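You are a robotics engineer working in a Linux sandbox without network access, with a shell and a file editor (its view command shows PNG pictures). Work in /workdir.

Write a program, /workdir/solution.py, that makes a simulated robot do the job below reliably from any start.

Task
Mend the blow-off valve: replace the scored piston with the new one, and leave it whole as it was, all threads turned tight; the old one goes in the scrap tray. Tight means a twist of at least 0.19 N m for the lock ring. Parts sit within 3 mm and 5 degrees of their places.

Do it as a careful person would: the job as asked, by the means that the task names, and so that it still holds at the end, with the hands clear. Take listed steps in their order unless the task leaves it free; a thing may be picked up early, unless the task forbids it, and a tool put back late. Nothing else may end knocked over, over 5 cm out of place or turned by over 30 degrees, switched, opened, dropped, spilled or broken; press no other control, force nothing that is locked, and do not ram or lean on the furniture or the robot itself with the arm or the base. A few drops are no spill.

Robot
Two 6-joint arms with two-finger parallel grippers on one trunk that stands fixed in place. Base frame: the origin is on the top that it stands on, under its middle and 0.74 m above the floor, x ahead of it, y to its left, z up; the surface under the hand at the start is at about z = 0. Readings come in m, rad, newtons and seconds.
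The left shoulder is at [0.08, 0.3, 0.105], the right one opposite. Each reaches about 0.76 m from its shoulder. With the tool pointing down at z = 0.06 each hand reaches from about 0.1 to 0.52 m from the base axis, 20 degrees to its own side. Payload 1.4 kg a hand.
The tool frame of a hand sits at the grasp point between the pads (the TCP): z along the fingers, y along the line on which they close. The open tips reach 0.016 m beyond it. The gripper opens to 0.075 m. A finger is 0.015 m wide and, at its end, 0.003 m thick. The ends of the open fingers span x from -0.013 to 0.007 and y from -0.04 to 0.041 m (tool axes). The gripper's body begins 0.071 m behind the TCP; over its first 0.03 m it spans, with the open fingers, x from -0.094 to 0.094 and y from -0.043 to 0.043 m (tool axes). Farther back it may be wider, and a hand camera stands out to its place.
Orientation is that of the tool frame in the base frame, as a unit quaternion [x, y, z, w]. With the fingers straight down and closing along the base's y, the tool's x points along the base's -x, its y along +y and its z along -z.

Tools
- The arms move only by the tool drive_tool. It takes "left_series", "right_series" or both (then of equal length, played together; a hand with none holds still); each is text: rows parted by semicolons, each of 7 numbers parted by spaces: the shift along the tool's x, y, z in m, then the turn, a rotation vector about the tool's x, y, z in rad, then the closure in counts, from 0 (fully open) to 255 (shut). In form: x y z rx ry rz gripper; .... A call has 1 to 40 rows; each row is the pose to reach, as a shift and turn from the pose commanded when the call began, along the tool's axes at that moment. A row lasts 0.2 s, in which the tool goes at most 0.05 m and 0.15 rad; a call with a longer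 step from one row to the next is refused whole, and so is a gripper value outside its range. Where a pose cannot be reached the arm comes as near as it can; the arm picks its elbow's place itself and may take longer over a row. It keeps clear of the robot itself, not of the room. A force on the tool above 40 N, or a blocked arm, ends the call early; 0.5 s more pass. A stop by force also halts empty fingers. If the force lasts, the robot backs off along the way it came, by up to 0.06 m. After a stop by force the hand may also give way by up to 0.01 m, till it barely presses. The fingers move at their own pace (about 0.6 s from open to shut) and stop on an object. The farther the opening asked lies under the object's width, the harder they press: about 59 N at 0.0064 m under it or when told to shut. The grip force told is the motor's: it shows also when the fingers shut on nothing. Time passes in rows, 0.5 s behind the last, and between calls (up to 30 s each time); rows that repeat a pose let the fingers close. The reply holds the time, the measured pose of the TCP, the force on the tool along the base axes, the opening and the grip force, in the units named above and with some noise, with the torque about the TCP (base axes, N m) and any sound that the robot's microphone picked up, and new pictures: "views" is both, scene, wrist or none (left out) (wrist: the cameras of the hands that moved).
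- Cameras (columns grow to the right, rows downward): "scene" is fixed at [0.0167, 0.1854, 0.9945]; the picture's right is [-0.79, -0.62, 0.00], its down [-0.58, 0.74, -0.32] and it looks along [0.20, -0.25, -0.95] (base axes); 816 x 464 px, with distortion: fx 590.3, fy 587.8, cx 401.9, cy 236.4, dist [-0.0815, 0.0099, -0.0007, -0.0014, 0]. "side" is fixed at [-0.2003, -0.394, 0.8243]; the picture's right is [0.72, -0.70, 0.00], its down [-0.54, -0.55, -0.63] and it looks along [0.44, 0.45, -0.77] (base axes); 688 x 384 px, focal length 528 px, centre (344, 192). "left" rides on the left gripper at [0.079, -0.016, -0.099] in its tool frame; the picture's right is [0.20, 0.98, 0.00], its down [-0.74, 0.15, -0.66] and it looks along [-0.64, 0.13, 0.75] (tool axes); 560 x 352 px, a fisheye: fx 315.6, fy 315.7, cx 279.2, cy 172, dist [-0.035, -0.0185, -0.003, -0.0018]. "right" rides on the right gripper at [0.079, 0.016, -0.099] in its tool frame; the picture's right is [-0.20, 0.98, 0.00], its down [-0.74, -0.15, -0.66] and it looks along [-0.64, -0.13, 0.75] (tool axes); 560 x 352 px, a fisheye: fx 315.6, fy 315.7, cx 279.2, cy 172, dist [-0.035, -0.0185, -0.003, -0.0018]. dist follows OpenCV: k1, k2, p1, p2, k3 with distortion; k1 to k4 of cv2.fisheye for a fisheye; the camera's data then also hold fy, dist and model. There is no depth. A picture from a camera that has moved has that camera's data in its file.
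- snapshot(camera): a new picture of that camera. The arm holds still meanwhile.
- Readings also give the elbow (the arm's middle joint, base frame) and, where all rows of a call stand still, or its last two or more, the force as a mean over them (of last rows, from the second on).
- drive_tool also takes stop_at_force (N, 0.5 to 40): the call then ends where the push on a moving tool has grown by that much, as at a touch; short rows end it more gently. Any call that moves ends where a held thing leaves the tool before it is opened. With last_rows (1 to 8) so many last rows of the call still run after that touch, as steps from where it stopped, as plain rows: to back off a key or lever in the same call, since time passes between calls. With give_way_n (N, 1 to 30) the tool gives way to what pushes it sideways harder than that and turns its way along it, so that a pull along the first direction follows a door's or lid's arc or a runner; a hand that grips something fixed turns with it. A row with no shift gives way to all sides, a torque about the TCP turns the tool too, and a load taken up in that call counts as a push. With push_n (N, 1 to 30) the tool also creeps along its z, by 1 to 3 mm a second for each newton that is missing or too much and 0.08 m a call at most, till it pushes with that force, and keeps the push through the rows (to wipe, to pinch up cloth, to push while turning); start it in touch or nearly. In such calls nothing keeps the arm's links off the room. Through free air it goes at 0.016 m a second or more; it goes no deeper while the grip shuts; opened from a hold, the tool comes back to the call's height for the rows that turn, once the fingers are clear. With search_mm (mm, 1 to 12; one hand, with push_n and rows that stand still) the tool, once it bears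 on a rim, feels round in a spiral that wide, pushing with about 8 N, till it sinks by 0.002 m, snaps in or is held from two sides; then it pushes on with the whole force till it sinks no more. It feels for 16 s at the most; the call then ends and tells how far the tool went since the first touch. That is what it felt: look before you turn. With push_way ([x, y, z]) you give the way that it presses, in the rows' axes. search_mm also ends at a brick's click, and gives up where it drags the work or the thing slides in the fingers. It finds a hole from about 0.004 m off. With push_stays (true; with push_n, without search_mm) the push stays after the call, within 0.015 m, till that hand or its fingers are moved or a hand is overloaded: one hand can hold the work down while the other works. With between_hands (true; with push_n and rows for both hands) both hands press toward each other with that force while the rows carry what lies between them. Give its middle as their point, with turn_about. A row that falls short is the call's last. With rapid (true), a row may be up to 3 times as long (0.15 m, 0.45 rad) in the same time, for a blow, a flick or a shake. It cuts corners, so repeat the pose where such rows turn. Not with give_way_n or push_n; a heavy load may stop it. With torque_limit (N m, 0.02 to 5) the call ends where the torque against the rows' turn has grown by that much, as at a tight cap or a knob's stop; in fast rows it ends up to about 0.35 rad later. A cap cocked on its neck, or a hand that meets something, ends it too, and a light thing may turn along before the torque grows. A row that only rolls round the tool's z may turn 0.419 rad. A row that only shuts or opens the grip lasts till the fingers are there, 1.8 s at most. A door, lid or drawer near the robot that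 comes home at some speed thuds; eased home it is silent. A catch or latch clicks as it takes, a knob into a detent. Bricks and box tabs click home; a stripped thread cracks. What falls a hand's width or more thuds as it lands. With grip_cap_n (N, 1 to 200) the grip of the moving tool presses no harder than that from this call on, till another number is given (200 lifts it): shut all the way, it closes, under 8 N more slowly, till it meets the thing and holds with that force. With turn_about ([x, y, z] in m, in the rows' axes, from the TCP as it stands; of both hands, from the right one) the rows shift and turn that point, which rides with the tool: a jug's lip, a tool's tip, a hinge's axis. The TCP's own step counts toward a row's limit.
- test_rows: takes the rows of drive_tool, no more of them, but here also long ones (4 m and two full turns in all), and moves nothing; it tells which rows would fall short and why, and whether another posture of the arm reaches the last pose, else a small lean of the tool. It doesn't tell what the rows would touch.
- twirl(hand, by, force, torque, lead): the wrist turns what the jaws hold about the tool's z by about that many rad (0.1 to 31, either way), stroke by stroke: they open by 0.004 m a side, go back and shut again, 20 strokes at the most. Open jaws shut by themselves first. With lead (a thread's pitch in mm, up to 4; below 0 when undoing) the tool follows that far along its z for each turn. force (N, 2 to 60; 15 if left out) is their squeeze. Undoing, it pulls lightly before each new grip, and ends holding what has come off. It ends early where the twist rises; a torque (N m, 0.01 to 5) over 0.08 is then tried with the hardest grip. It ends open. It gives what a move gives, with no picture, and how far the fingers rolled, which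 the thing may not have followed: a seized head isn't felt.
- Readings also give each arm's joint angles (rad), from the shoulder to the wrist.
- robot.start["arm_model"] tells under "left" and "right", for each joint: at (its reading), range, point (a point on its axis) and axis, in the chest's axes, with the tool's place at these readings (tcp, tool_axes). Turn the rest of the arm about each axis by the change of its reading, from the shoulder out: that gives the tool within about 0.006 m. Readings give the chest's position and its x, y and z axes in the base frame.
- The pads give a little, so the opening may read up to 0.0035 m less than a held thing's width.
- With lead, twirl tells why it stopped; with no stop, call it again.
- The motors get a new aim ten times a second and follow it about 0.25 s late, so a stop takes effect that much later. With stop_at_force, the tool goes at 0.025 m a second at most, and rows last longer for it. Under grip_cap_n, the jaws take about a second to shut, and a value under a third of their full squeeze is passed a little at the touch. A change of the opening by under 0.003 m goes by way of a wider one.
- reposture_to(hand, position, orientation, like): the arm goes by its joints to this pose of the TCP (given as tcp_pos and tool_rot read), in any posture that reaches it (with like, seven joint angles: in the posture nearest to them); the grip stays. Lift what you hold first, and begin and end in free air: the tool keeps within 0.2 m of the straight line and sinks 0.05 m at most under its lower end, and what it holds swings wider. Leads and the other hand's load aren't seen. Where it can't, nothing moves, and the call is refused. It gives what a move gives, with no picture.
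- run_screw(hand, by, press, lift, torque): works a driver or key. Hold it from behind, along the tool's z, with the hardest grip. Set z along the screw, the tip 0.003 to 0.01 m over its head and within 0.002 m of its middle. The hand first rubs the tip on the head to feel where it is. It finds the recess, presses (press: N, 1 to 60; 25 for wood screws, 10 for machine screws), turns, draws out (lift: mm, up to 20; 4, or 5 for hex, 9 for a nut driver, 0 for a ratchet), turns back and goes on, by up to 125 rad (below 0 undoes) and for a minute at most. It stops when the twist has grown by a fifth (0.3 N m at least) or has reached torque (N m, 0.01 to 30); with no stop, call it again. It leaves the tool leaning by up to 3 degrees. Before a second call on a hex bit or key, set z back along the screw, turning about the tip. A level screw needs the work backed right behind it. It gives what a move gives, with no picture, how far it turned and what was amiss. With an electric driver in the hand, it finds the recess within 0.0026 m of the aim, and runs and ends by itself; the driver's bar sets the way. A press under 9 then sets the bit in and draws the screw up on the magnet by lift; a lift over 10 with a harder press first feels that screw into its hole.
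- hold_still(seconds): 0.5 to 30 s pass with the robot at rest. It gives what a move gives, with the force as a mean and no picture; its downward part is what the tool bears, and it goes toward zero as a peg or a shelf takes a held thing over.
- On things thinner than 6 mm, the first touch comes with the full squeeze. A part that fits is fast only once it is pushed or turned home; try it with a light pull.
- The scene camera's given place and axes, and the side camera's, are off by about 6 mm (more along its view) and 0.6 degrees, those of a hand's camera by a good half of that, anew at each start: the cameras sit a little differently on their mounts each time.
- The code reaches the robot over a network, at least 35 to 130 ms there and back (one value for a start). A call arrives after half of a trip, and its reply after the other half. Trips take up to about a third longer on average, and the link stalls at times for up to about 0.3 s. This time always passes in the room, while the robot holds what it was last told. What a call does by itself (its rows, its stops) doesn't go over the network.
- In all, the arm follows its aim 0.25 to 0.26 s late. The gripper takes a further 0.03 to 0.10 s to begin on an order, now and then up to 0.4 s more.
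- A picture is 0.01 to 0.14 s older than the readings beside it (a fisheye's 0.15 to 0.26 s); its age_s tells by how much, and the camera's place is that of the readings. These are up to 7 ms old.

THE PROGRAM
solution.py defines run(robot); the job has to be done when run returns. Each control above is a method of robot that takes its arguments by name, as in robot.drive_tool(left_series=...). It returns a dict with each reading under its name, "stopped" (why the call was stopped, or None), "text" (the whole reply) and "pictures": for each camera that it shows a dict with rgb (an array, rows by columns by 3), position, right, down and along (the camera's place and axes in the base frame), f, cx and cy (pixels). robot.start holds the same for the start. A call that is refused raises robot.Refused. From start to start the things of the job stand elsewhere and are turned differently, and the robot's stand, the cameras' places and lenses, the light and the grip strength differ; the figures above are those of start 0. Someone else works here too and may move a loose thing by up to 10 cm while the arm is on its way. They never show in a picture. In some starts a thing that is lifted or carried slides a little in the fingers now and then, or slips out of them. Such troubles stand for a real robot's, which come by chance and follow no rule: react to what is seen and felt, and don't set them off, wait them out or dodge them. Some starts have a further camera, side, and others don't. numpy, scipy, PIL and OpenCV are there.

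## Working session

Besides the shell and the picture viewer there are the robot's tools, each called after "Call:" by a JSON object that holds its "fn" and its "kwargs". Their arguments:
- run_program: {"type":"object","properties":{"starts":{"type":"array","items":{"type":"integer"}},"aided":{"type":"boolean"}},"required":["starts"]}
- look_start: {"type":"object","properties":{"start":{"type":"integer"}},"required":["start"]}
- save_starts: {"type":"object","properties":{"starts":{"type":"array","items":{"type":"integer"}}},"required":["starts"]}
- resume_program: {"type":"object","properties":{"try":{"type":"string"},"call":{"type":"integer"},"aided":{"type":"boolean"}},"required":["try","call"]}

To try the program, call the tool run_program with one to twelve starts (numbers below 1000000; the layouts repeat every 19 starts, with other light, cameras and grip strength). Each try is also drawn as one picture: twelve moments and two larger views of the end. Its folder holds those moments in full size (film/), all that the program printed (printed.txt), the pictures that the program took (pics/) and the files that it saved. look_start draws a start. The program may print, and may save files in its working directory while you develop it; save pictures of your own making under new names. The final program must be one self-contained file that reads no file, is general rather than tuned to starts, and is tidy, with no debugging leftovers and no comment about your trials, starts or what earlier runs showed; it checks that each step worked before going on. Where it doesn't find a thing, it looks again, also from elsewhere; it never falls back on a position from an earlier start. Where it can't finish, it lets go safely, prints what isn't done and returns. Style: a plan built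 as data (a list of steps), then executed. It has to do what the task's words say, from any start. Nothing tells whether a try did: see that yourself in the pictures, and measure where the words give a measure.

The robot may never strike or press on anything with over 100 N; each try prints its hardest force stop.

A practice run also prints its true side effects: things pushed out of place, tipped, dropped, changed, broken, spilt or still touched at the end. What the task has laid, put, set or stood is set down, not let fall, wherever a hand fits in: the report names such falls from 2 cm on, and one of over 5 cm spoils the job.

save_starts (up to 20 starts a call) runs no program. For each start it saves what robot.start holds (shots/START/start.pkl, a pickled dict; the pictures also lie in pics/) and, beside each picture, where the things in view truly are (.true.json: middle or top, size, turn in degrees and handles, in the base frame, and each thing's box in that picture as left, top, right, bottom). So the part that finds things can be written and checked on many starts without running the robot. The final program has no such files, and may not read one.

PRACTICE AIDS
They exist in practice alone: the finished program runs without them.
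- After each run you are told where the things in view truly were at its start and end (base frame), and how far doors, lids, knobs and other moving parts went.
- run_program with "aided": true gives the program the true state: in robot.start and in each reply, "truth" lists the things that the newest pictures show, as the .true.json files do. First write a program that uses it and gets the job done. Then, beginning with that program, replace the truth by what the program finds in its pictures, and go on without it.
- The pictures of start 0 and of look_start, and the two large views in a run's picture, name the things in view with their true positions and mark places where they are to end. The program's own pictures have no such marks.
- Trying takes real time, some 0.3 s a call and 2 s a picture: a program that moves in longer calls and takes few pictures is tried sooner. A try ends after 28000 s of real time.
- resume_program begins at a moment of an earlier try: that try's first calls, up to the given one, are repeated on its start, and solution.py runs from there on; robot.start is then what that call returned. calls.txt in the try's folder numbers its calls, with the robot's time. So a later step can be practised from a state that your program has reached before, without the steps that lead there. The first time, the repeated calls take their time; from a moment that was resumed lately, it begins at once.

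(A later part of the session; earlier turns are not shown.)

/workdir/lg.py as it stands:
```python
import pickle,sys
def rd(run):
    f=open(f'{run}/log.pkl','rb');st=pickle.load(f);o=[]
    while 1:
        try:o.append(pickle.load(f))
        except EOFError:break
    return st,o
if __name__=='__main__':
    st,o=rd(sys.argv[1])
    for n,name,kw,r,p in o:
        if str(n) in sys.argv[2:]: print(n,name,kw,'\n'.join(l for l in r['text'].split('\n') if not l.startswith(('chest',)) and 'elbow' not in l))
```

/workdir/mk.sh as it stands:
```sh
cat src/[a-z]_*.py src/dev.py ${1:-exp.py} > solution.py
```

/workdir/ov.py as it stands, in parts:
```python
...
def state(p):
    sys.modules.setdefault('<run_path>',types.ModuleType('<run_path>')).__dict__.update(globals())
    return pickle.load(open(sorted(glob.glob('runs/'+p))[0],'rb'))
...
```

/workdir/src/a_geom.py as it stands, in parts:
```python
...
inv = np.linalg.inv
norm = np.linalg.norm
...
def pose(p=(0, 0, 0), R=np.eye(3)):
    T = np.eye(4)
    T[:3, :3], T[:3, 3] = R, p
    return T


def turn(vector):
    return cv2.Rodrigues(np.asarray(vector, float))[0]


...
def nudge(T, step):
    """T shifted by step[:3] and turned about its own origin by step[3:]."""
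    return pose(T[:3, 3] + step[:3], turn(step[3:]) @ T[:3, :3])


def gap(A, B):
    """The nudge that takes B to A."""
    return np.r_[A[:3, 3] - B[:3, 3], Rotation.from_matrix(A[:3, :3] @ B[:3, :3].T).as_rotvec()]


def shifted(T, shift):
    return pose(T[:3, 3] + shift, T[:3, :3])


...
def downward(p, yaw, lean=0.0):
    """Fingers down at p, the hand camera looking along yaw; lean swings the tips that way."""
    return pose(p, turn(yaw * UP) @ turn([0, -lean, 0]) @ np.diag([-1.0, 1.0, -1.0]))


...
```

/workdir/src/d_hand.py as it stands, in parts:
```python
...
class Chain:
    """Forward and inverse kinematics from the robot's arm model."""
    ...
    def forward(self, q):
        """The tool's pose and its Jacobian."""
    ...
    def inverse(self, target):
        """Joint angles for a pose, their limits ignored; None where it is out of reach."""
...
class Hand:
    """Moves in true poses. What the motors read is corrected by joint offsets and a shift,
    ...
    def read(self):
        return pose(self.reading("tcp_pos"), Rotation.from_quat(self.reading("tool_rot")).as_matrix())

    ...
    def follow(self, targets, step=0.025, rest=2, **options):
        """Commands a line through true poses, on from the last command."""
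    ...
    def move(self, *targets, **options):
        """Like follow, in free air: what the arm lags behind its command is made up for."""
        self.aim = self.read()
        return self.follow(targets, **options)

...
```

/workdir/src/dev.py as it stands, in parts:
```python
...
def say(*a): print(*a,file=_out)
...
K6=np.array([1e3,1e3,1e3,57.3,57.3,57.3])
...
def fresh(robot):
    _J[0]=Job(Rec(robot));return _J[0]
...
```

```bash
cd /workdir && sed -n '/^== 10/,$p' runs/009_start0/out.txt | cut -c1-210 | grep -v "^  File\|^    [a-z~]" | tail -22; cat > jl.py <<'EOF'
exec(open('ov.py').read())
from lg import rd
def joints(run,side):
    st,o=rd(run);ch=Chain(st['arm_model'][side],pose(st['chest position'],np.array(st['chest axes']).T))
    RD=lambda r:pose(r[side+'_tcp_pos'],Rotation.from_quat(r[side+'_tool_rot']).as_matrix())
    C=RD(st);out=[]
    for n,name,kw,r,p in o:
        if name=='drive_tool' and side+'_series' in kw:
            rows=[np.array(x.split(),float) for x in kw[side+'_series'].split(';')]
            C=C@pose(rows[-1][:3],turn(rows[-1][3:6]))
            out.append((n,len(rows),ch.inverse(C),ch.inverse(RD(r)),np.array(r[side+'_joint angles'])[ch.used],r['stopped'],np.array(r[side+'_wrist_force']),r[side+'_width'],C,RD(r)))
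    return out
if __name__=='__main__':
    np.set_printoptions(precision=1,suppress=True,linewidth=200,formatter={'float':lambda x:'%6.1f'%x})
    o=joints(sys.argv[1],sys.argv[2]);a,b=int(sys.argv[3]),int(sys.argv[4])
    for p,x in zip(o,o[1:]):
        if a<=x[0]<=b: print('%3d %2d'%x[:2],'dcmd',(x[2]-p[2])*1e3,'dq',(x[3]-p[3])*1e3,'lag',(x[2]-x[3])*1e3,'STOP' if x[5] else '')
EOF
python3 jl.py runs/009_start0 right 1 27; python3 jl.py runs/009_start0 left 185 220
```

```text
      found dome [ 320.  -132.4   -3.4]
      truth valve dome [ 317 -120   31] y-167 t0
#303 5 t486 r [ 101.2 -104.8   91.9] tilt [0.2 0.3] roll 35 F [-1.3, -0.7, -0.5] Tz 0.02 w 58.8 0.0
#304 3 t487 r [ 101.2 -103.3   89.3] tilt [-0.1 -0. ] roll 35 F [-1.5, -1.2, -0.9] Tz -0.02 w 58.8 0.1
      fit dome 0.69 [ 2.9  4.4 -3.4 -0.2 -0.1  0. ] at [ 319.4 -130.4   -3.4]
      colour dome 0.62 0.00
      found dome [ 319.4 -130.4   -3.4]
      truth valve dome [ 317 -120   31] y-167 t0
#306 6 t489 r [ 100.5 -100.7   41.2] tilt [0.1 0.3] roll 34 F [1.7, 0.3, 0.8] Tz 0.04 w 58.8 0.0
      fit dome 0.74 [ 4.8  9.4 -3.2 -0.1 -0.2  0. ] at [ 319.2 -129.8   -3.2]
      colour dome 0.37 0.00
      fit dome 0.30 [-15.1   3.   -2.1   0.3   0.6  -0. ] at [ 335.6 -109.1   -2.1]
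      colour dome 0.37 0.24
      found dome [ 319.2 -129.8   -3.2]
      truth valve dome [ 317 -120   31] y-167 t0
#308 3 t491 r [  98.3 -100.5   30.5] tilt [ 0.  -0.2] roll 34 F [-0.6, -0.7, 1.1] Tz 0.03 w 58.8 0.1
      found dome None
      truth valve dome [ 317 -120   31] y-167 t0
Traceback (most recent call last):
<run_path>.Trouble: the dome is gone

  4 17 dcmd [-1210.2   44.9 -119.8   36.9    4.2   -8.2] dq [-1201.8   31.5 -105.0   34.8    8.6    1.2] lag [  -9.1    8.0   -9.9    2.4   -4.4  -10.0] 
  6 27 dcmd [2244.7  -33.9   28.9    1.1    2.3    5.5] dq [2231.8  -32.0   20.4    4.2   -2.2   -7.4] lag [   3.7    6.1   -1.3   -0.7    0.1    2.9] 
  9 13 dcmd [ -87.8  113.8  -47.8  -34.9  -52.4 -1031.4] dq [ -81.1  121.6  -58.1  -30.1  -47.4 -1017.3] lag [  -2.9   -1.7    9.0   -5.4   -4.9  -11.3] 
 11 12 dcmd [  75.2   40.4 -102.4   56.9   -0.7  975.0] dq [  66.8   44.0 -100.2   54.0   -5.3  960.2] lag [   5.4   -5.2    6.7   -2.5   -0.2    3.5] 
 13 15 dcmd [-119.7   74.0  -48.2  -16.2    1.2 1276.7] dq [-113.9   72.8  -41.2  -14.9   -0.5 1273.4] lag [  -0.3   -4.0   -0.3   -3.9    1.5    6.8] 
 14  1 dcmd [   0.0    0.0    0.0    0.0    0.0    0.0] dq [   0.0    0.0    0.0    0.0    0.0    0.0] lag [  -0.3   -4.0   -0.3   -3.9    1.5    6.8] 
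 15  3 dcmd [  -5.1   -0.6   34.7  -41.2    1.8    3.9] dq [  -1.4   -1.0   31.4  -40.6    1.2   11.1] lag [  -4.1   -3.6    3.1   -4.5    2.1   -0.4] 
 17  3 dcmd [ -11.9   -7.8   17.9  -14.8   -5.3   -5.8] dq [  -7.4   -0.6   11.1  -10.2    0.1   -1.2] lag [  -8.5  -10.8    9.9   -9.1   -3.2   -5.0] 
 19  4 dcmd [  -4.8   -0.7  138.2 -140.5   -7.0   -7.8] dq [  -8.5   -8.0  142.7 -143.0   -4.7   -8.3] lag [  -4.8   -3.5    5.3   -6.5   -5.6   -4.4] 
 21  4 dcmd [   3.0   21.5   77.8  -94.9   -5.5   -0.3] dq [  -0.1    9.2   83.0  -99.9   -6.7    0.0] lag [  -1.7    8.8    0.2   -1.5   -4.4   -4.7] 
 22  3 dcmd [   2.8   11.7   -4.5    4.9    1.2   -0.7] dq [   1.6   17.5   -1.9    2.3    1.0   -2.9] lag [  -0.5    3.0   -2.4    1.1   -4.1   -2.5] 
 23  3 dcmd [   1.1   -5.8   -2.5    2.6    0.2    2.1] dq [   0.8   -0.9   -8.5    4.9   -0.2    0.6] lag [  -0.2   -2.0    3.6   -1.2   -3.7   -1.0] 
 25  3 dcmd [   3.4   -5.8    9.1   -3.9   -0.6    4.3] dq [   1.5   -0.9    3.6   -0.0   -0.8    1.4] lag [   1.7   -6.9    9.2   -5.1   -3.5    2.0] 
 27  1 dcmd [   0.0    0.0    0.0    0.0    0.0    0.0] dq [   0.5   -1.8    3.2    0.5   -3.5    0.4] lag [   1.1   -5.2    6.0   -5.7   -0.1    1.6] 
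185 40 dcmd [2313.3  168.4 -193.8   25.0    0.7   -4.1] dq [2308.2  183.2 -204.6   23.6   -3.3    1.7] lag [   0.7   -6.1   -0.1    4.0    1.4   -3.3] 
186  2 dcmd [   0.0    0.0    0.0    0.0    0.0    0.0] dq [   0.0    0.0    0.0    0.0    0.0    0.0] lag [   0.7   -6.1   -0.1    4.0    1.4   -3.3] 
189 13 dcmd [ -28.0   24.1   17.4  -82.0   35.9 -989.9] dq [ -22.4   26.8   12.3  -77.2   36.1 -987.6] lag [  -4.9   -8.8    5.1   -0.9    1.3   -5.6] 
191 12 dcmd [  60.1   59.3 -136.9   77.8    4.2  966.5] dq [  56.9   56.5 -134.0   74.6    3.9  961.9] lag [  -1.7   -6.0    2.2    2.3    1.5   -1.0] 
193 15 dcmd [-461.9 -155.4  372.1 -220.7   -4.6   -9.3] dq [-454.0 -155.0  371.8 -215.8   -2.9   -4.7] lag [  -9.7   -6.4    2.5   -2.5   -0.3   -5.6] 
194  1 dcmd [   0.0    0.0    0.0    0.0    0.0    0.0] dq [   1.0    0.6   -0.2    0.3    1.9    1.0] lag [ -10.7   -7.1    2.7   -2.7   -2.2   -6.5] 
196  5 dcmd [  -6.7   65.1   32.0 -102.1   -2.8   -3.3] dq [  -5.2   54.2   36.9 -103.9    0.1    0.2] lag [ -12.2    3.8   -2.1   -0.9   -5.1  -10.0] 
198  5 dcmd [  -2.3   29.2   65.6  -86.9   -2.7   -4.3] dq [  -3.5   27.2   61.8  -84.0   -4.0   -0.8] lag [ -11.0    5.9    1.7   -3.8   -3.8  -13.6] 
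200  4 dcmd [   1.8   15.5   37.1  -49.7    1.2   -2.9] dq [   1.7   23.0   29.4  -47.9    0.5   -4.6] lag [ -10.9   -1.6    9.4   -5.6   -3.2  -11.9] 
201  3 dcmd [  -0.1   -7.6    7.8   -1.8    0.6    1.4] dq [  -1.3   -1.7   14.3   -6.3   -0.0    0.7] lag [  -9.7   -7.4    3.0   -1.1   -2.6  -11.2] 
202  3 dcmd [   1.2   -5.9   -6.4    4.5    0.6    0.8] dq [  -0.7   -0.6   -0.9    1.5   -0.0   -0.7] lag [  -7.8  -12.7   -2.6    1.9   -2.0   -9.7] 
204  1 dcmd [   0.0    0.0    0.0    0.0    0.0    0.0] dq [   3.1   -5.8   -3.2    4.6   -0.6   -1.4] lag [ -11.0   -6.9    0.6   -2.6   -1.4   -8.3] 
206  4 dcmd [  -0.0  -18.8  -58.1   77.0   -0.0   -0.0] dq [  -3.6  -12.9  -52.2   70.7   -2.1   -2.8] lag [  -7.4  -12.9   -5.3    3.6    0.6   -5.6] 
207 18 dcmd [ 472.3  288.6 -651.6  373.0    9.8   23.1] dq [ 467.2  277.6 -662.1  377.4    8.4   22.2] lag [  -2.3   -1.9    5.2   -0.8    2.1   -4.6] 
209  3 dcmd [  -3.8    0.8   65.2  -55.8   -5.7  -13.4] dq [  -1.2    7.5   61.3  -52.2   -3.7   -6.9] lag [  -4.8   -8.6    9.1   -4.4    0.1  -11.1] 
210  3 dcmd [  -2.5   -6.7    3.9   -3.5   -2.1   -6.5] dq [  -2.0   -3.2   12.6  -10.7   -1.8   -7.5] lag [  -5.4  -12.1    0.3    2.7   -0.3  -10.1] 
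211  3 dcmd [  -0.5   -3.5   -8.7    7.1   -0.3    1.0] dq [   2.7   -0.3   -5.9    6.2    0.0   -1.8] lag [  -8.6  -15.4   -2.4    3.6   -0.6   -7.3] 
213  3 dcmd [   2.7   -7.8   34.5  -31.9   10.0   16.7] dq [  -2.0   -7.5   26.4  -28.4    3.7    5.0] lag [  -3.9  -15.7    5.6    0.1    5.7    4.4] 
214  3 dcmd [   4.7   -0.1    7.7   -3.4    6.4   11.7] dq [   3.5   -3.9   18.3  -11.5    8.2   15.1] lag [  -2.7  -11.9   -4.9    8.2    3.9    0.9] 
215  3 dcmd [   1.2    3.8  -10.6    8.1   -1.8   -3.4] dq [  -1.0    1.5   -9.2    6.6   -1.7   -1.0] lag [  -0.5   -9.7   -6.3    9.7    3.9   -1.5] 
217 18 dcmd [  -3.2   12.7  146.9 -151.6   -4.8   -5.5] dq [  -0.3   -0.1    2.2   -4.8   -0.6   -0.4] lag [  -3.4    3.1  138.4 -137.1   -0.4   -6.7] STOP
219  1 dcmd [   0.0    0.0    0.0    0.0    0.0    0.0] dq [   0.5    0.6    1.4    0.7    0.6    0.6] lag [  -3.9    2.5  137.0 -137.8   -1.0   -7.2] 
220  3 dcmd [   0.0   -2.1  -24.5   26.6   -0.1   -0.1] dq [  -0.9   -0.5  -20.5   22.6   -1.1   -0.8] lag [  -3.0    0.9  133.0 -133.9   -0.0   -6.5] 
```

```bash
cd /workdir && cat > exp.py <<'EOF'
@guarded
def run(robot):
    j=fresh(robot);h=j.hand=j.hands[1];T=h.T
    h.move(shifted(T,[-.1,0,.02]));h.follow([downward([.25,-.2,.12],.45)])
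    rng=np.random.default_rng(1);ch=h.chain
    q0=ch.inverse(h.aim);sg=np.array([1,1,-1,1,1,1.])
    pats={'none':[0,0],'d4':[16,-12,8,-4,0],'d6':[14,-12,10,-8,6,-4,0],'d2':[14,-8,0],'slow':[14,14,-10,-10,6,6,0],'d8':[12,-11,10,-9,8,-7,6,-5,0],'big':[30,-22,16,-11,7,-4,0]}
    for name,pat in pats.items():
        E=[];P=[];t0=h.link.state['time_s']
        for i in range(7):
            T=nudge(ch.forward(q0)[0],rng.normal(size=6)*[.004,.004,.008,.01,.01,.01]);q=ch.inverse(T)
            path=[ch.forward(q+a*1e-3*sg)[0] for a in [0]+pat]
            Hand.rows.__closure__ and None
            h.rows([inv(h.aim)@X for X in path]);E.append((q-ch.inverse(h.read()))*1e3);P.append(gap(T,h.read())*K6)
        say('RES',name,'joint sd',np.std(E,0),'mean',np.mean(E,0),'tcp sd',np.std(P,0),'t %.1f'%((h.link.state['time_s']-t0)/7))
    say('RES real',_time.time()-_t0,h.link.state['time_s'])
EOF
sh mk.sh
```

```text
(no output)
```

Call:
{"fn": "run_program", "kwargs": {"starts": [0,5,11,16], "aided": true}}

```text
start 0: the program ran to its end; ended at 100 s after 51 calls; force stops 0; side effects: none; picture: runs/010_start0/film.png
truly, at the start (base frame, m): new piston middle [0.289, 0.124, 0.027], turned 101.0 degrees; valve dome middle [0.215, -0.02, 0.088], turned -90.0 degrees; lock ring middle [0.215, -0.02, 0.062], turned -90.0 degrees; scrap top [0.2, -0.21, 0.004], turned -90.0 degrees; scrap tray middle [0.2, -0.21, 0.015], turned -90.0 degrees; leaflet middle [0.487, -0.004, 0.133], turned -99.0 degrees; sealed tub middle [0.63, 0.53, 0.025], turned -104.0 degrees; aerosol can middle [0.63, -0.58, 0.098], turned -76.0 degrees
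truly, at the end (base frame, m): new piston middle [0.289, 0.124, 0.027], turned 101.0 degrees; valve dome middle [0.215, -0.02, 0.088], turned -90.0 degrees; lock ring middle [0.215, -0.02, 0.062], turned -90.0 degrees; scrap top [0.2, -0.21, 0.004], turned -90.0 degrees; scrap tray middle [0.2, -0.21, 0.015], turned -90.0 degrees; leaflet middle [0.487, -0.004, 0.133], turned -99.0 degrees; sealed tub middle [0.63, 0.53, 0.025], turned -104.0 degrees

start 5: the program ran to its end; ended at 100 s after 51 calls; force stops 0; side effects: none; picture: runs/010_start5/film.png
truly, at the start (base frame, m): new piston middle [0.143, 0.118, 0.027], turned -168.0 degrees; valve dome middle [0.265, 0.13, 0.088], turned -90.0 degrees; lock ring middle [0.265, 0.13, 0.062], turned -90.0 degrees; scrap top [0.25, -0.06, 0.004], turned -90.0 degrees; leaflet middle [0.531, 0.139, 0.133], turned -88.0 degrees; scrap tray middle [0.25, -0.06, 0.015], turned -90.0 degrees; aerosol can middle [0.68, -0.43, 0.098], turned -76.0 degrees
truly, at the end (base frame, m): new piston middle [0.143, 0.118, 0.027], turned -168.0 degrees; valve dome middle [0.265, 0.13, 0.088], turned -90.0 degrees; lock ring middle [0.265, 0.13, 0.062], turned -90.0 degrees; scrap top [0.25, -0.06, 0.004], turned -90.0 degrees; scrap tray middle [0.25, -0.06, 0.015], turned -90.0 degrees; leaflet middle [0.531, 0.139, 0.133], turned -88.0 degrees

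start 11: the program ran to its end; ended at 97 s after 51 calls; force stops 0; side effects: none; picture: runs/010_start11/film.png
truly, at the start (base frame, m): new piston middle [0.12, 0.151, 0.027], turned -87.0 degrees; valve dome middle [0.315, 0.08, 0.088], turned -90.0 degrees; lock ring middle [0.315, 0.08, 0.062], turned -90.0 degrees; scrap top [0.3, -0.11, 0.004], turned -90.0 degrees; leaflet middle [0.556, 0.156, 0.133], turned -94.0 degrees; scrap tray middle [0.3, -0.11, 0.015], turned -90.0 degrees; aerosol can middle [0.73, -0.48, 0.098], turned -76.0 degrees
truly, at the end (base frame, m): new piston middle [0.12, 0.151, 0.027], turned -87.0 degrees; valve dome middle [0.315, 0.08, 0.088], turned -90.0 degrees; lock ring middle [0.315, 0.08, 0.062], turned -90.0 degrees; scrap top [0.3, -0.11, 0.004], turned -90.0 degrees; scrap tray middle [0.3, -0.11, 0.015], turned -90.0 degrees; leaflet middle [0.556, 0.156, 0.133], turned -94.0 degrees

start 16: the program ran to its end; ended at 99 s after 51 calls; force stops 0; side effects: none; picture: runs/010_start16/film.png
truly, at the start (base frame, m): new piston middle [0.333, 0.179, 0.027], turned -119.0 degrees; valve dome middle [0.315, -0.07, 0.088], turned -90.0 degrees; lock ring middle [0.315, -0.07, 0.062], turned -90.0 degrees; scrap top [0.3, -0.26, 0.004], turned -90.0 degrees; scrap tray middle [0.3, -0.26, 0.015], turned -90.0 degrees; leaflet middle [0.56, -0.151, 0.133], turned -101.0 degrees; sealed tub middle [0.73, 0.48, 0.025], turned -104.0 degrees
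truly, at the end (base frame, m): new piston middle [0.333, 0.179, 0.027], turned -119.0 degrees; valve dome middle [0.315, -0.07, 0.088], turned -90.0 degrees; lock ring middle [0.315, -0.07, 0.062], turned -90.0 degrees; scrap top [0.3, -0.26, 0.004], turned -90.0 degrees; scrap tray middle [0.3, -0.26, 0.015], turned -90.0 degrees; leaflet middle [0.56, -0.151, 0.133], turned -101.0 degrees; sealed tub middle [0.73, 0.48, 0.025], turned -104.0 degrees
```

```bash
cd /workdir; grep RES runs/010*/out.txt | cut -d/ -f2-
```

```text
010_start0/out.txt:RES none joint sd [4.1 5.5 3.8 4.1 4.3 5.4] mean [-1.9 -2.5  2.5 -1.4  0.9 -3.4] tcp sd [1.3 0.6 0.6 0.3 0.2 0.1] t 1.2
010_start0/out.txt:RES d4 joint sd [1.7 2.1 2.4 1.1 1.5 2.1] mean [-2.8 -1.2 -0.7 -0.4 -1.3 -2. ] tcp sd [0.5 0.3 0.2 0.1 0.1 0.1] t 1.8
010_start0/out.txt:RES d6 joint sd [1.6 1.1 1.3 1.6 1.4 1.5] mean [-1.3 -0.4  0.4 -1.1 -0.5 -1.7] tcp sd [0.2 0.3 0.4 0.1 0.1 0.1] t 2.2
010_start0/out.txt:RES d2 joint sd [2.  2.7 2.7 3.5 1.9 2.1] mean [-1.5 -1.6  2.4 -2.4  1.1 -1.6] tcp sd [0.4 0.2 0.5 0.1 0.2 0.1] t 1.4
010_start0/out.txt:RES slow joint sd [1.9 2.2 1.8 1.6 1.8 2.4] mean [-0.6 -3.   2.7 -1.8 -2.4 -1.9] tcp sd [0.5 0.3 0.2 0.1 0.1 0.1] t 2.2
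010_start0/out.txt:RES d8 joint sd [1.6 1.4 2.2 1.8 1.  2.1] mean [-1.9 -1.1  1.  -1.   0.6 -0.7] tcp sd [0.4 0.4 0.5 0.1 0.1 0.1] t 2.6
010_start0/out.txt:RES big joint sd [1.3 1.4 1.5 1.6 1.5 1.1] mean [ 0.2 -1.9  1.3 -1.7  1.4 -0.2] tcp sd [0.4 0.2 0.2 0.1 0.1 0.1] t 2.2
010_start0/out.txt:RES real 133.64225506782532 100.2
010_start11/out.txt:RES none joint sd [3.  4.3 4.8 5.  4.3 4.2] mean [ 0.1 -0.4 -1.7  2.3 -0.7  0.4] tcp sd [1.2 0.7 0.3 0.3 0.2 0.1] t 1.2
010_start11/out.txt:RES d4 joint sd [1.  1.1 1.3 1.1 1.6 1. ] mean [-2.  -0.8 -0.4  0.7 -1.5 -1.2] tcp sd [0.2 0.1 0.2 0.1 0.1 0.1] t 1.8
010_start11/out.txt:RES d6 joint sd [1.  1.3 1.4 1.6 1.7 1.9] mean [-0.7 -0.6  0.3 -0.5 -0.6 -0.5] tcp sd [0.3 0.2 0.2 0.1 0.1 0.1] t 2.2
010_start11/out.txt:RES d2 joint sd [1.6 1.3 1.2 1.6 2.5 2.5] mean [-1.5 -0.8 -0.5  1.8 -0.   0.1] tcp sd [0.3 0.2 0.3 0.1 0.1 0.1] t 1.4
010_start11/out.txt:RES slow joint sd [0.8 2.9 2.7 2.5 1.5 2.1] mean [-2.8 -0.8 -0.1 -1.3 -2.6 -3.3] tcp sd [0.6 0.2 0.3 0.1 0.1 0.1] t 2.2
010_start11/out.txt:RES d8 joint sd [1.4 1.2 0.6 0.5 1.3 2. ] mean [-1.3 -1.2  0.  -0.2  0.4 -0.6] tcp sd [0.2 0.1 0.2 0.1 0.1 0.2] t 2.6
010_start11/out.txt:RES big joint sd [1.  1.8 1.8 1.  1.1 1.3] mean [-1.1 -0.6  0.3  0.  -1.2 -0.1] tcp sd [0.4 0.2 0.2 0.1 0.  0.1] t 2.2
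010_start11/out.txt:RES real 134.9933090209961 97.1
010_start16/out.txt:RES none joint sd [5.3 5.7 4.9 4.3 3.7 3.6] mean [-0.6 -1.2  0.1  0.6 -0.8 -0.9] tcp sd [1.4 0.6 0.5 0.3 0.2 0.1] t 1.2
010_start16/out.txt:RES d4 joint sd [0.7 1.8 2.3 1.3 1.2 0.9] mean [-0.8 -0.9 -0.3 -0.1 -0.1 -0. ] tcp sd [0.4 0.3 0.4 0.1 0.1 0.1] t 1.8
010_start16/out.txt:RES d6 joint sd [1.2 1.5 1.3 1.4 2.  0.7] mean [-1.4 -2.   1.1 -0.6  0.5 -0. ] tcp sd [0.4 0.3 0.4 0.1 0.1 0.1] t 2.2
010_start16/out.txt:RES d2 joint sd [1.2 2.3 2.1 2.1 1.3 0.8] mean [-1.4 -2.2  0.8  0.6 -0.  -1. ] tcp sd [0.4 0.3 0.5 0.1 0.1 0.1] t 1.4
010_start16/out.txt:RES slow joint sd [1.7 2.8 2.4 2.  1.1 2.2] mean [-3.  -1.5 -1.2 -0.8 -1.7 -2. ] tcp sd [0.6 0.4 0.3 0.1 0.2 0.2] t 2.2
010_start16/out.txt:RES d8 joint sd [2.3 2.5 2.6 2.7 1.4 1.8] mean [-1.1 -0.9  0.5 -0.6  0.9 -0.1] tcp sd [0.4 0.6 0.4 0.1 0.1 0.1] t 2.6
010_start16/out.txt:RES big joint sd [2.3 2.4 1.8 2.  1.2 2.6] mean [-1.9 -1.6  0.5  0.3 -0.2 -1.1] tcp sd [0.5 0.4 0.4 0.1 0.1 0.1] t 2.2
010_start16/out.txt:RES real 133.86325359344482 99.0
010_start5/out.txt:RES none joint sd [2.4 4.2 4.1 4.4 2.4 2.7] mean [-1.5  1.7 -3.5  1.9 -0.1 -1.8] tcp sd [1.  0.7 0.4 0.2 0.2 0.1] t 1.2
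010_start5/out.txt:RES d4 joint sd [2.1 1.3 1.3 1.8 2.1 1.8] mean [-1.8 -0.6 -1.2  0.1 -1.4 -1. ] tcp sd [0.3 0.3 0.3 0.1 0.1 0.1] t 1.8
010_start5/out.txt:RES d6 joint sd [0.8 1.7 1.4 0.8 1.5 1.4] mean [-1.7 -0.2 -1.5  0.9 -0.6 -1.5] tcp sd [0.4 0.2 0.3 0.1 0.  0.1] t 2.2
010_start5/out.txt:RES d2 joint sd [2.3 1.8 2.6 3.  2.3 2.7] mean [-2.2  0.6 -2.1  1.7  0.   0. ] tcp sd [0.3 0.2 0.4 0.1 0.1 0.1] t 1.4
010_start5/out.txt:RES slow joint sd [1.3 1.8 1.8 2.2 1.8 2.8] mean [-3.  -1.3  0.7 -2.  -1.9 -2. ] tcp sd [0.4 0.3 0.4 0.1 0.1 0.1] t 2.2
010_start5/out.txt:RES d8 joint sd [1.1 1.1 1.2 1.4 1.8 1.2] mean [-2.1  0.3 -1.4  0.8  0.1 -0.6] tcp sd [0.2 0.3 0.2 0.1 0.1 0.1] t 2.6
010_start5/out.txt:RES big joint sd [2.2 2.2 1.6 0.9 1.6 2.1] mean [-1.6  0.1 -0.5 -0.2 -1.4 -2.1] tcp sd [0.3 0.5 0.2 0.1 0.1 0.1] t 2.2
010_start5/out.txt:RES real 138.25012969970703 99.9
```

```bash
cd /workdir && for d in runs/010_*; do echo $d; stat -c '%y %n' $d/* | cut -c12-19,36- | sort | head -12; done | head -40; cat runs/010_start0/calls.txt | head -5; nproc
```

```text
runs/010_start0
00:00:00 runs/010_start0/calls.txt
00:00:00 runs/010_start0/film.png
20:13:02 runs/010_start0/solution.py
20:13:03 runs/010_start0/pics
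20:13:03 runs/010_start0/printed.txt
20:15:17 runs/010_start0/log.pkl
20:15:17 runs/010_start0/out.txt
20:15:34 runs/010_start0/film
runs/010_start11
00:00:00 runs/010_start11/calls.txt
00:00:00 runs/010_start11/film.png
20:13:08 runs/010_start11/solution.py
20:13:09 runs/010_start11/pics
20:13:09 runs/010_start11/printed.txt
20:15:24 runs/010_start11/log.pkl
20:15:24 runs/010_start11/out.txt
20:15:40 runs/010_start11/film
runs/010_start16
00:00:00 runs/010_start16/calls.txt
00:00:00 runs/010_start16/film.png
20:13:10 runs/010_start16/solution.py
20:13:11 runs/010_start16/pics
20:13:11 runs/010_start16/printed.txt
20:15:25 runs/010_start16/log.pkl
20:15:25 runs/010_start16/out.txt
20:15:41 runs/010_start16/film
runs/010_start5
00:00:00 runs/010_start5/calls.txt
00:00:00 runs/010_start5/film.png
20:13:08 runs/010_start5/pics
20:13:08 runs/010_start5/printed.txt
20:13:08 runs/010_start5/solution.py
20:15:27 runs/010_start5/log.pkl
20:15:27 runs/010_start5/out.txt
20:15:41 runs/010_start5/film
1 2.0 s drive_tool
2 4.0 s drive_tool
3 5.3 s drive_tool
4 6.5 s drive_tool
5 7.7 s drive_tool
2
```

```bash
cd /workdir && python3 - <<'EOF'
exec(open('jl.py').read().split("if __name__")[0])
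import itertools
st,o=rd('runs/009_start0');side='right'
ch=Chain(st['arm_model'][side],pose(st['chest position'],np.array(st['chest axes']).T))
J_=joints('runs/009_start0','right');R={n:r for n,_,_,r,_ in o}
X=[];Y=[]
for p,x in zip(J_,J_[1:]):
    if x[0]>80: break
    if x[1]>8: continue
    tau=lambda y:ch.forward(y[3])[1].T@np.r_[R[y[0]]['right_wrist_force'],R[y[0]]['right_ft_torque']]
    X.append((x[2]-x[3])-(p[2]-p[3]));Y.append(tau(x)-tau(p))
X=np.array(X);Y=np.array(Y)
for i in range(6): print(i,'K %.1f'%(-(X[:,i]@Y[:,i])/(X[:,i]@X[:,i])),'corr %.2f'%np.corrcoef(X[:,i],Y[:,i])[0,1],'sd',X[:,i].std()*1e3)
for T in downward([.215,-.02,.1],1.06),downward([.215,-.02,.1],-.3),downward([.25,-.25,.02],.26):
    J=ch.forward(ch.inverse(T))[1];print(J)
    r=sorted((norm(J[:3]@np.array((1,)+s))*16,s,(J@np.array((1,)+s)*16).round(1)) for s in itertools.product((1,-1),repeat=5))
    for x in r[:3]:print(x)
EOF
```

```text
0 K 13.7 corr -0.07 sd 1.7343400399438058
1 K 118.1 corr -0.78 sd 8.709828104602755
2 K 89.6 corr -0.97 sd 24.23015358590942
3 K -31.8 corr 0.90 sd 25.82142343502514
4 K -4.8 corr 0.06 sd 2.8377862859079475
5 K -6.7 corr 0.11 sd 3.1538966296447914
[[-0.28 -0.   -0.12 -0.12  0.15 -0.04]
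 [ 0.15 -0.   -0.22 -0.21 -0.08  0.02]
 [ 0.   -0.3  -0.21  0.04 -0.   -0.  ]
 [ 0.   -0.87 -0.87 -0.87 -0.48  0.  ]
 [ 0.    0.48  0.48  0.48 -0.87 -0.  ]
 [ 1.    0.    0.    0.   -0.   -1.  ]]
(np.float64(1.9196892637898009), (-1, 1, -1, 1, -1), array([ -1.6,   0.7,   0.8,   6.2, -21.7,  32. ]))
(np.float64(1.9208000234103075), (1, -1, 1, 1, -1), array([ -1.5,   0.9,  -0.8, -21.7,  -6.2,  32. ]))
(np.float64(3.2567992726682644), (-1, 1, -1, 1, 1), array([ -2.8,   1.4,   0.8,   6.2, -21.7,  -0. ]))
[[-0.28 -0.   -0.16 -0.14  0.13  0.01]
 [ 0.15 -0.   -0.21 -0.19 -0.1   0.04]
 [ 0.   -0.3  -0.24  0.01 -0.04 -0.  ]
 [ 0.   -0.8  -0.8  -0.8  -0.59 -0.  ]
 [ 0.    0.59  0.59  0.59 -0.8  -0.  ]
 [ 1.    0.   -0.    0.   -0.   -1.  ]]
(np.float64(2.6623043273890414), (-1, 1, -1, 1, 1), array([ -2.3,   1.4,   0.1,   3.4, -22.4,  -0. ]))
(np.float64(2.707150018000304), (-1, 1, -1, 1, -1), array([ -2.7,   0. ,   0.1,   3.4, -22.4,  32. ]))
(np.float64(2.8026776728528784), (1, -1, 1, 1, -1), array([ -2.4,   0.4,  -1.4, -22.4,  -3.4,  32. ]))
[[-0.05 -0.08 -0.34 -0.23  0.04 -0.01]
 [ 0.19 -0.02 -0.09 -0.06 -0.16  0.04]
 [ 0.   -0.18 -0.18  0.04  0.   -0.  ]
 [ 0.   -0.26 -0.26 -0.26 -0.97  0.  ]
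 [ 0.    0.97  0.97  0.97 -0.26 -0.  ]
 [ 1.    0.    0.    0.   -0.   -1.  ]]
(np.float64(0.927260289099714), (-1, 1, -1, 1, -1), array([ -0.3,  -0.3,  -0.8, -11.4, -19.6,  32. ]))
(np.float64(0.9340360104793688), (1, -1, 1, 1, -1), array([  0.4,  -0.1,   0.8, -19.6,  11.4,  32. ]))
(np.float64(1.4893210220624824), (-1, 1, -1, 1, 1), array([ -0.7,   1.1,  -0.8, -11.4, -19.6,  -0. ]))
```

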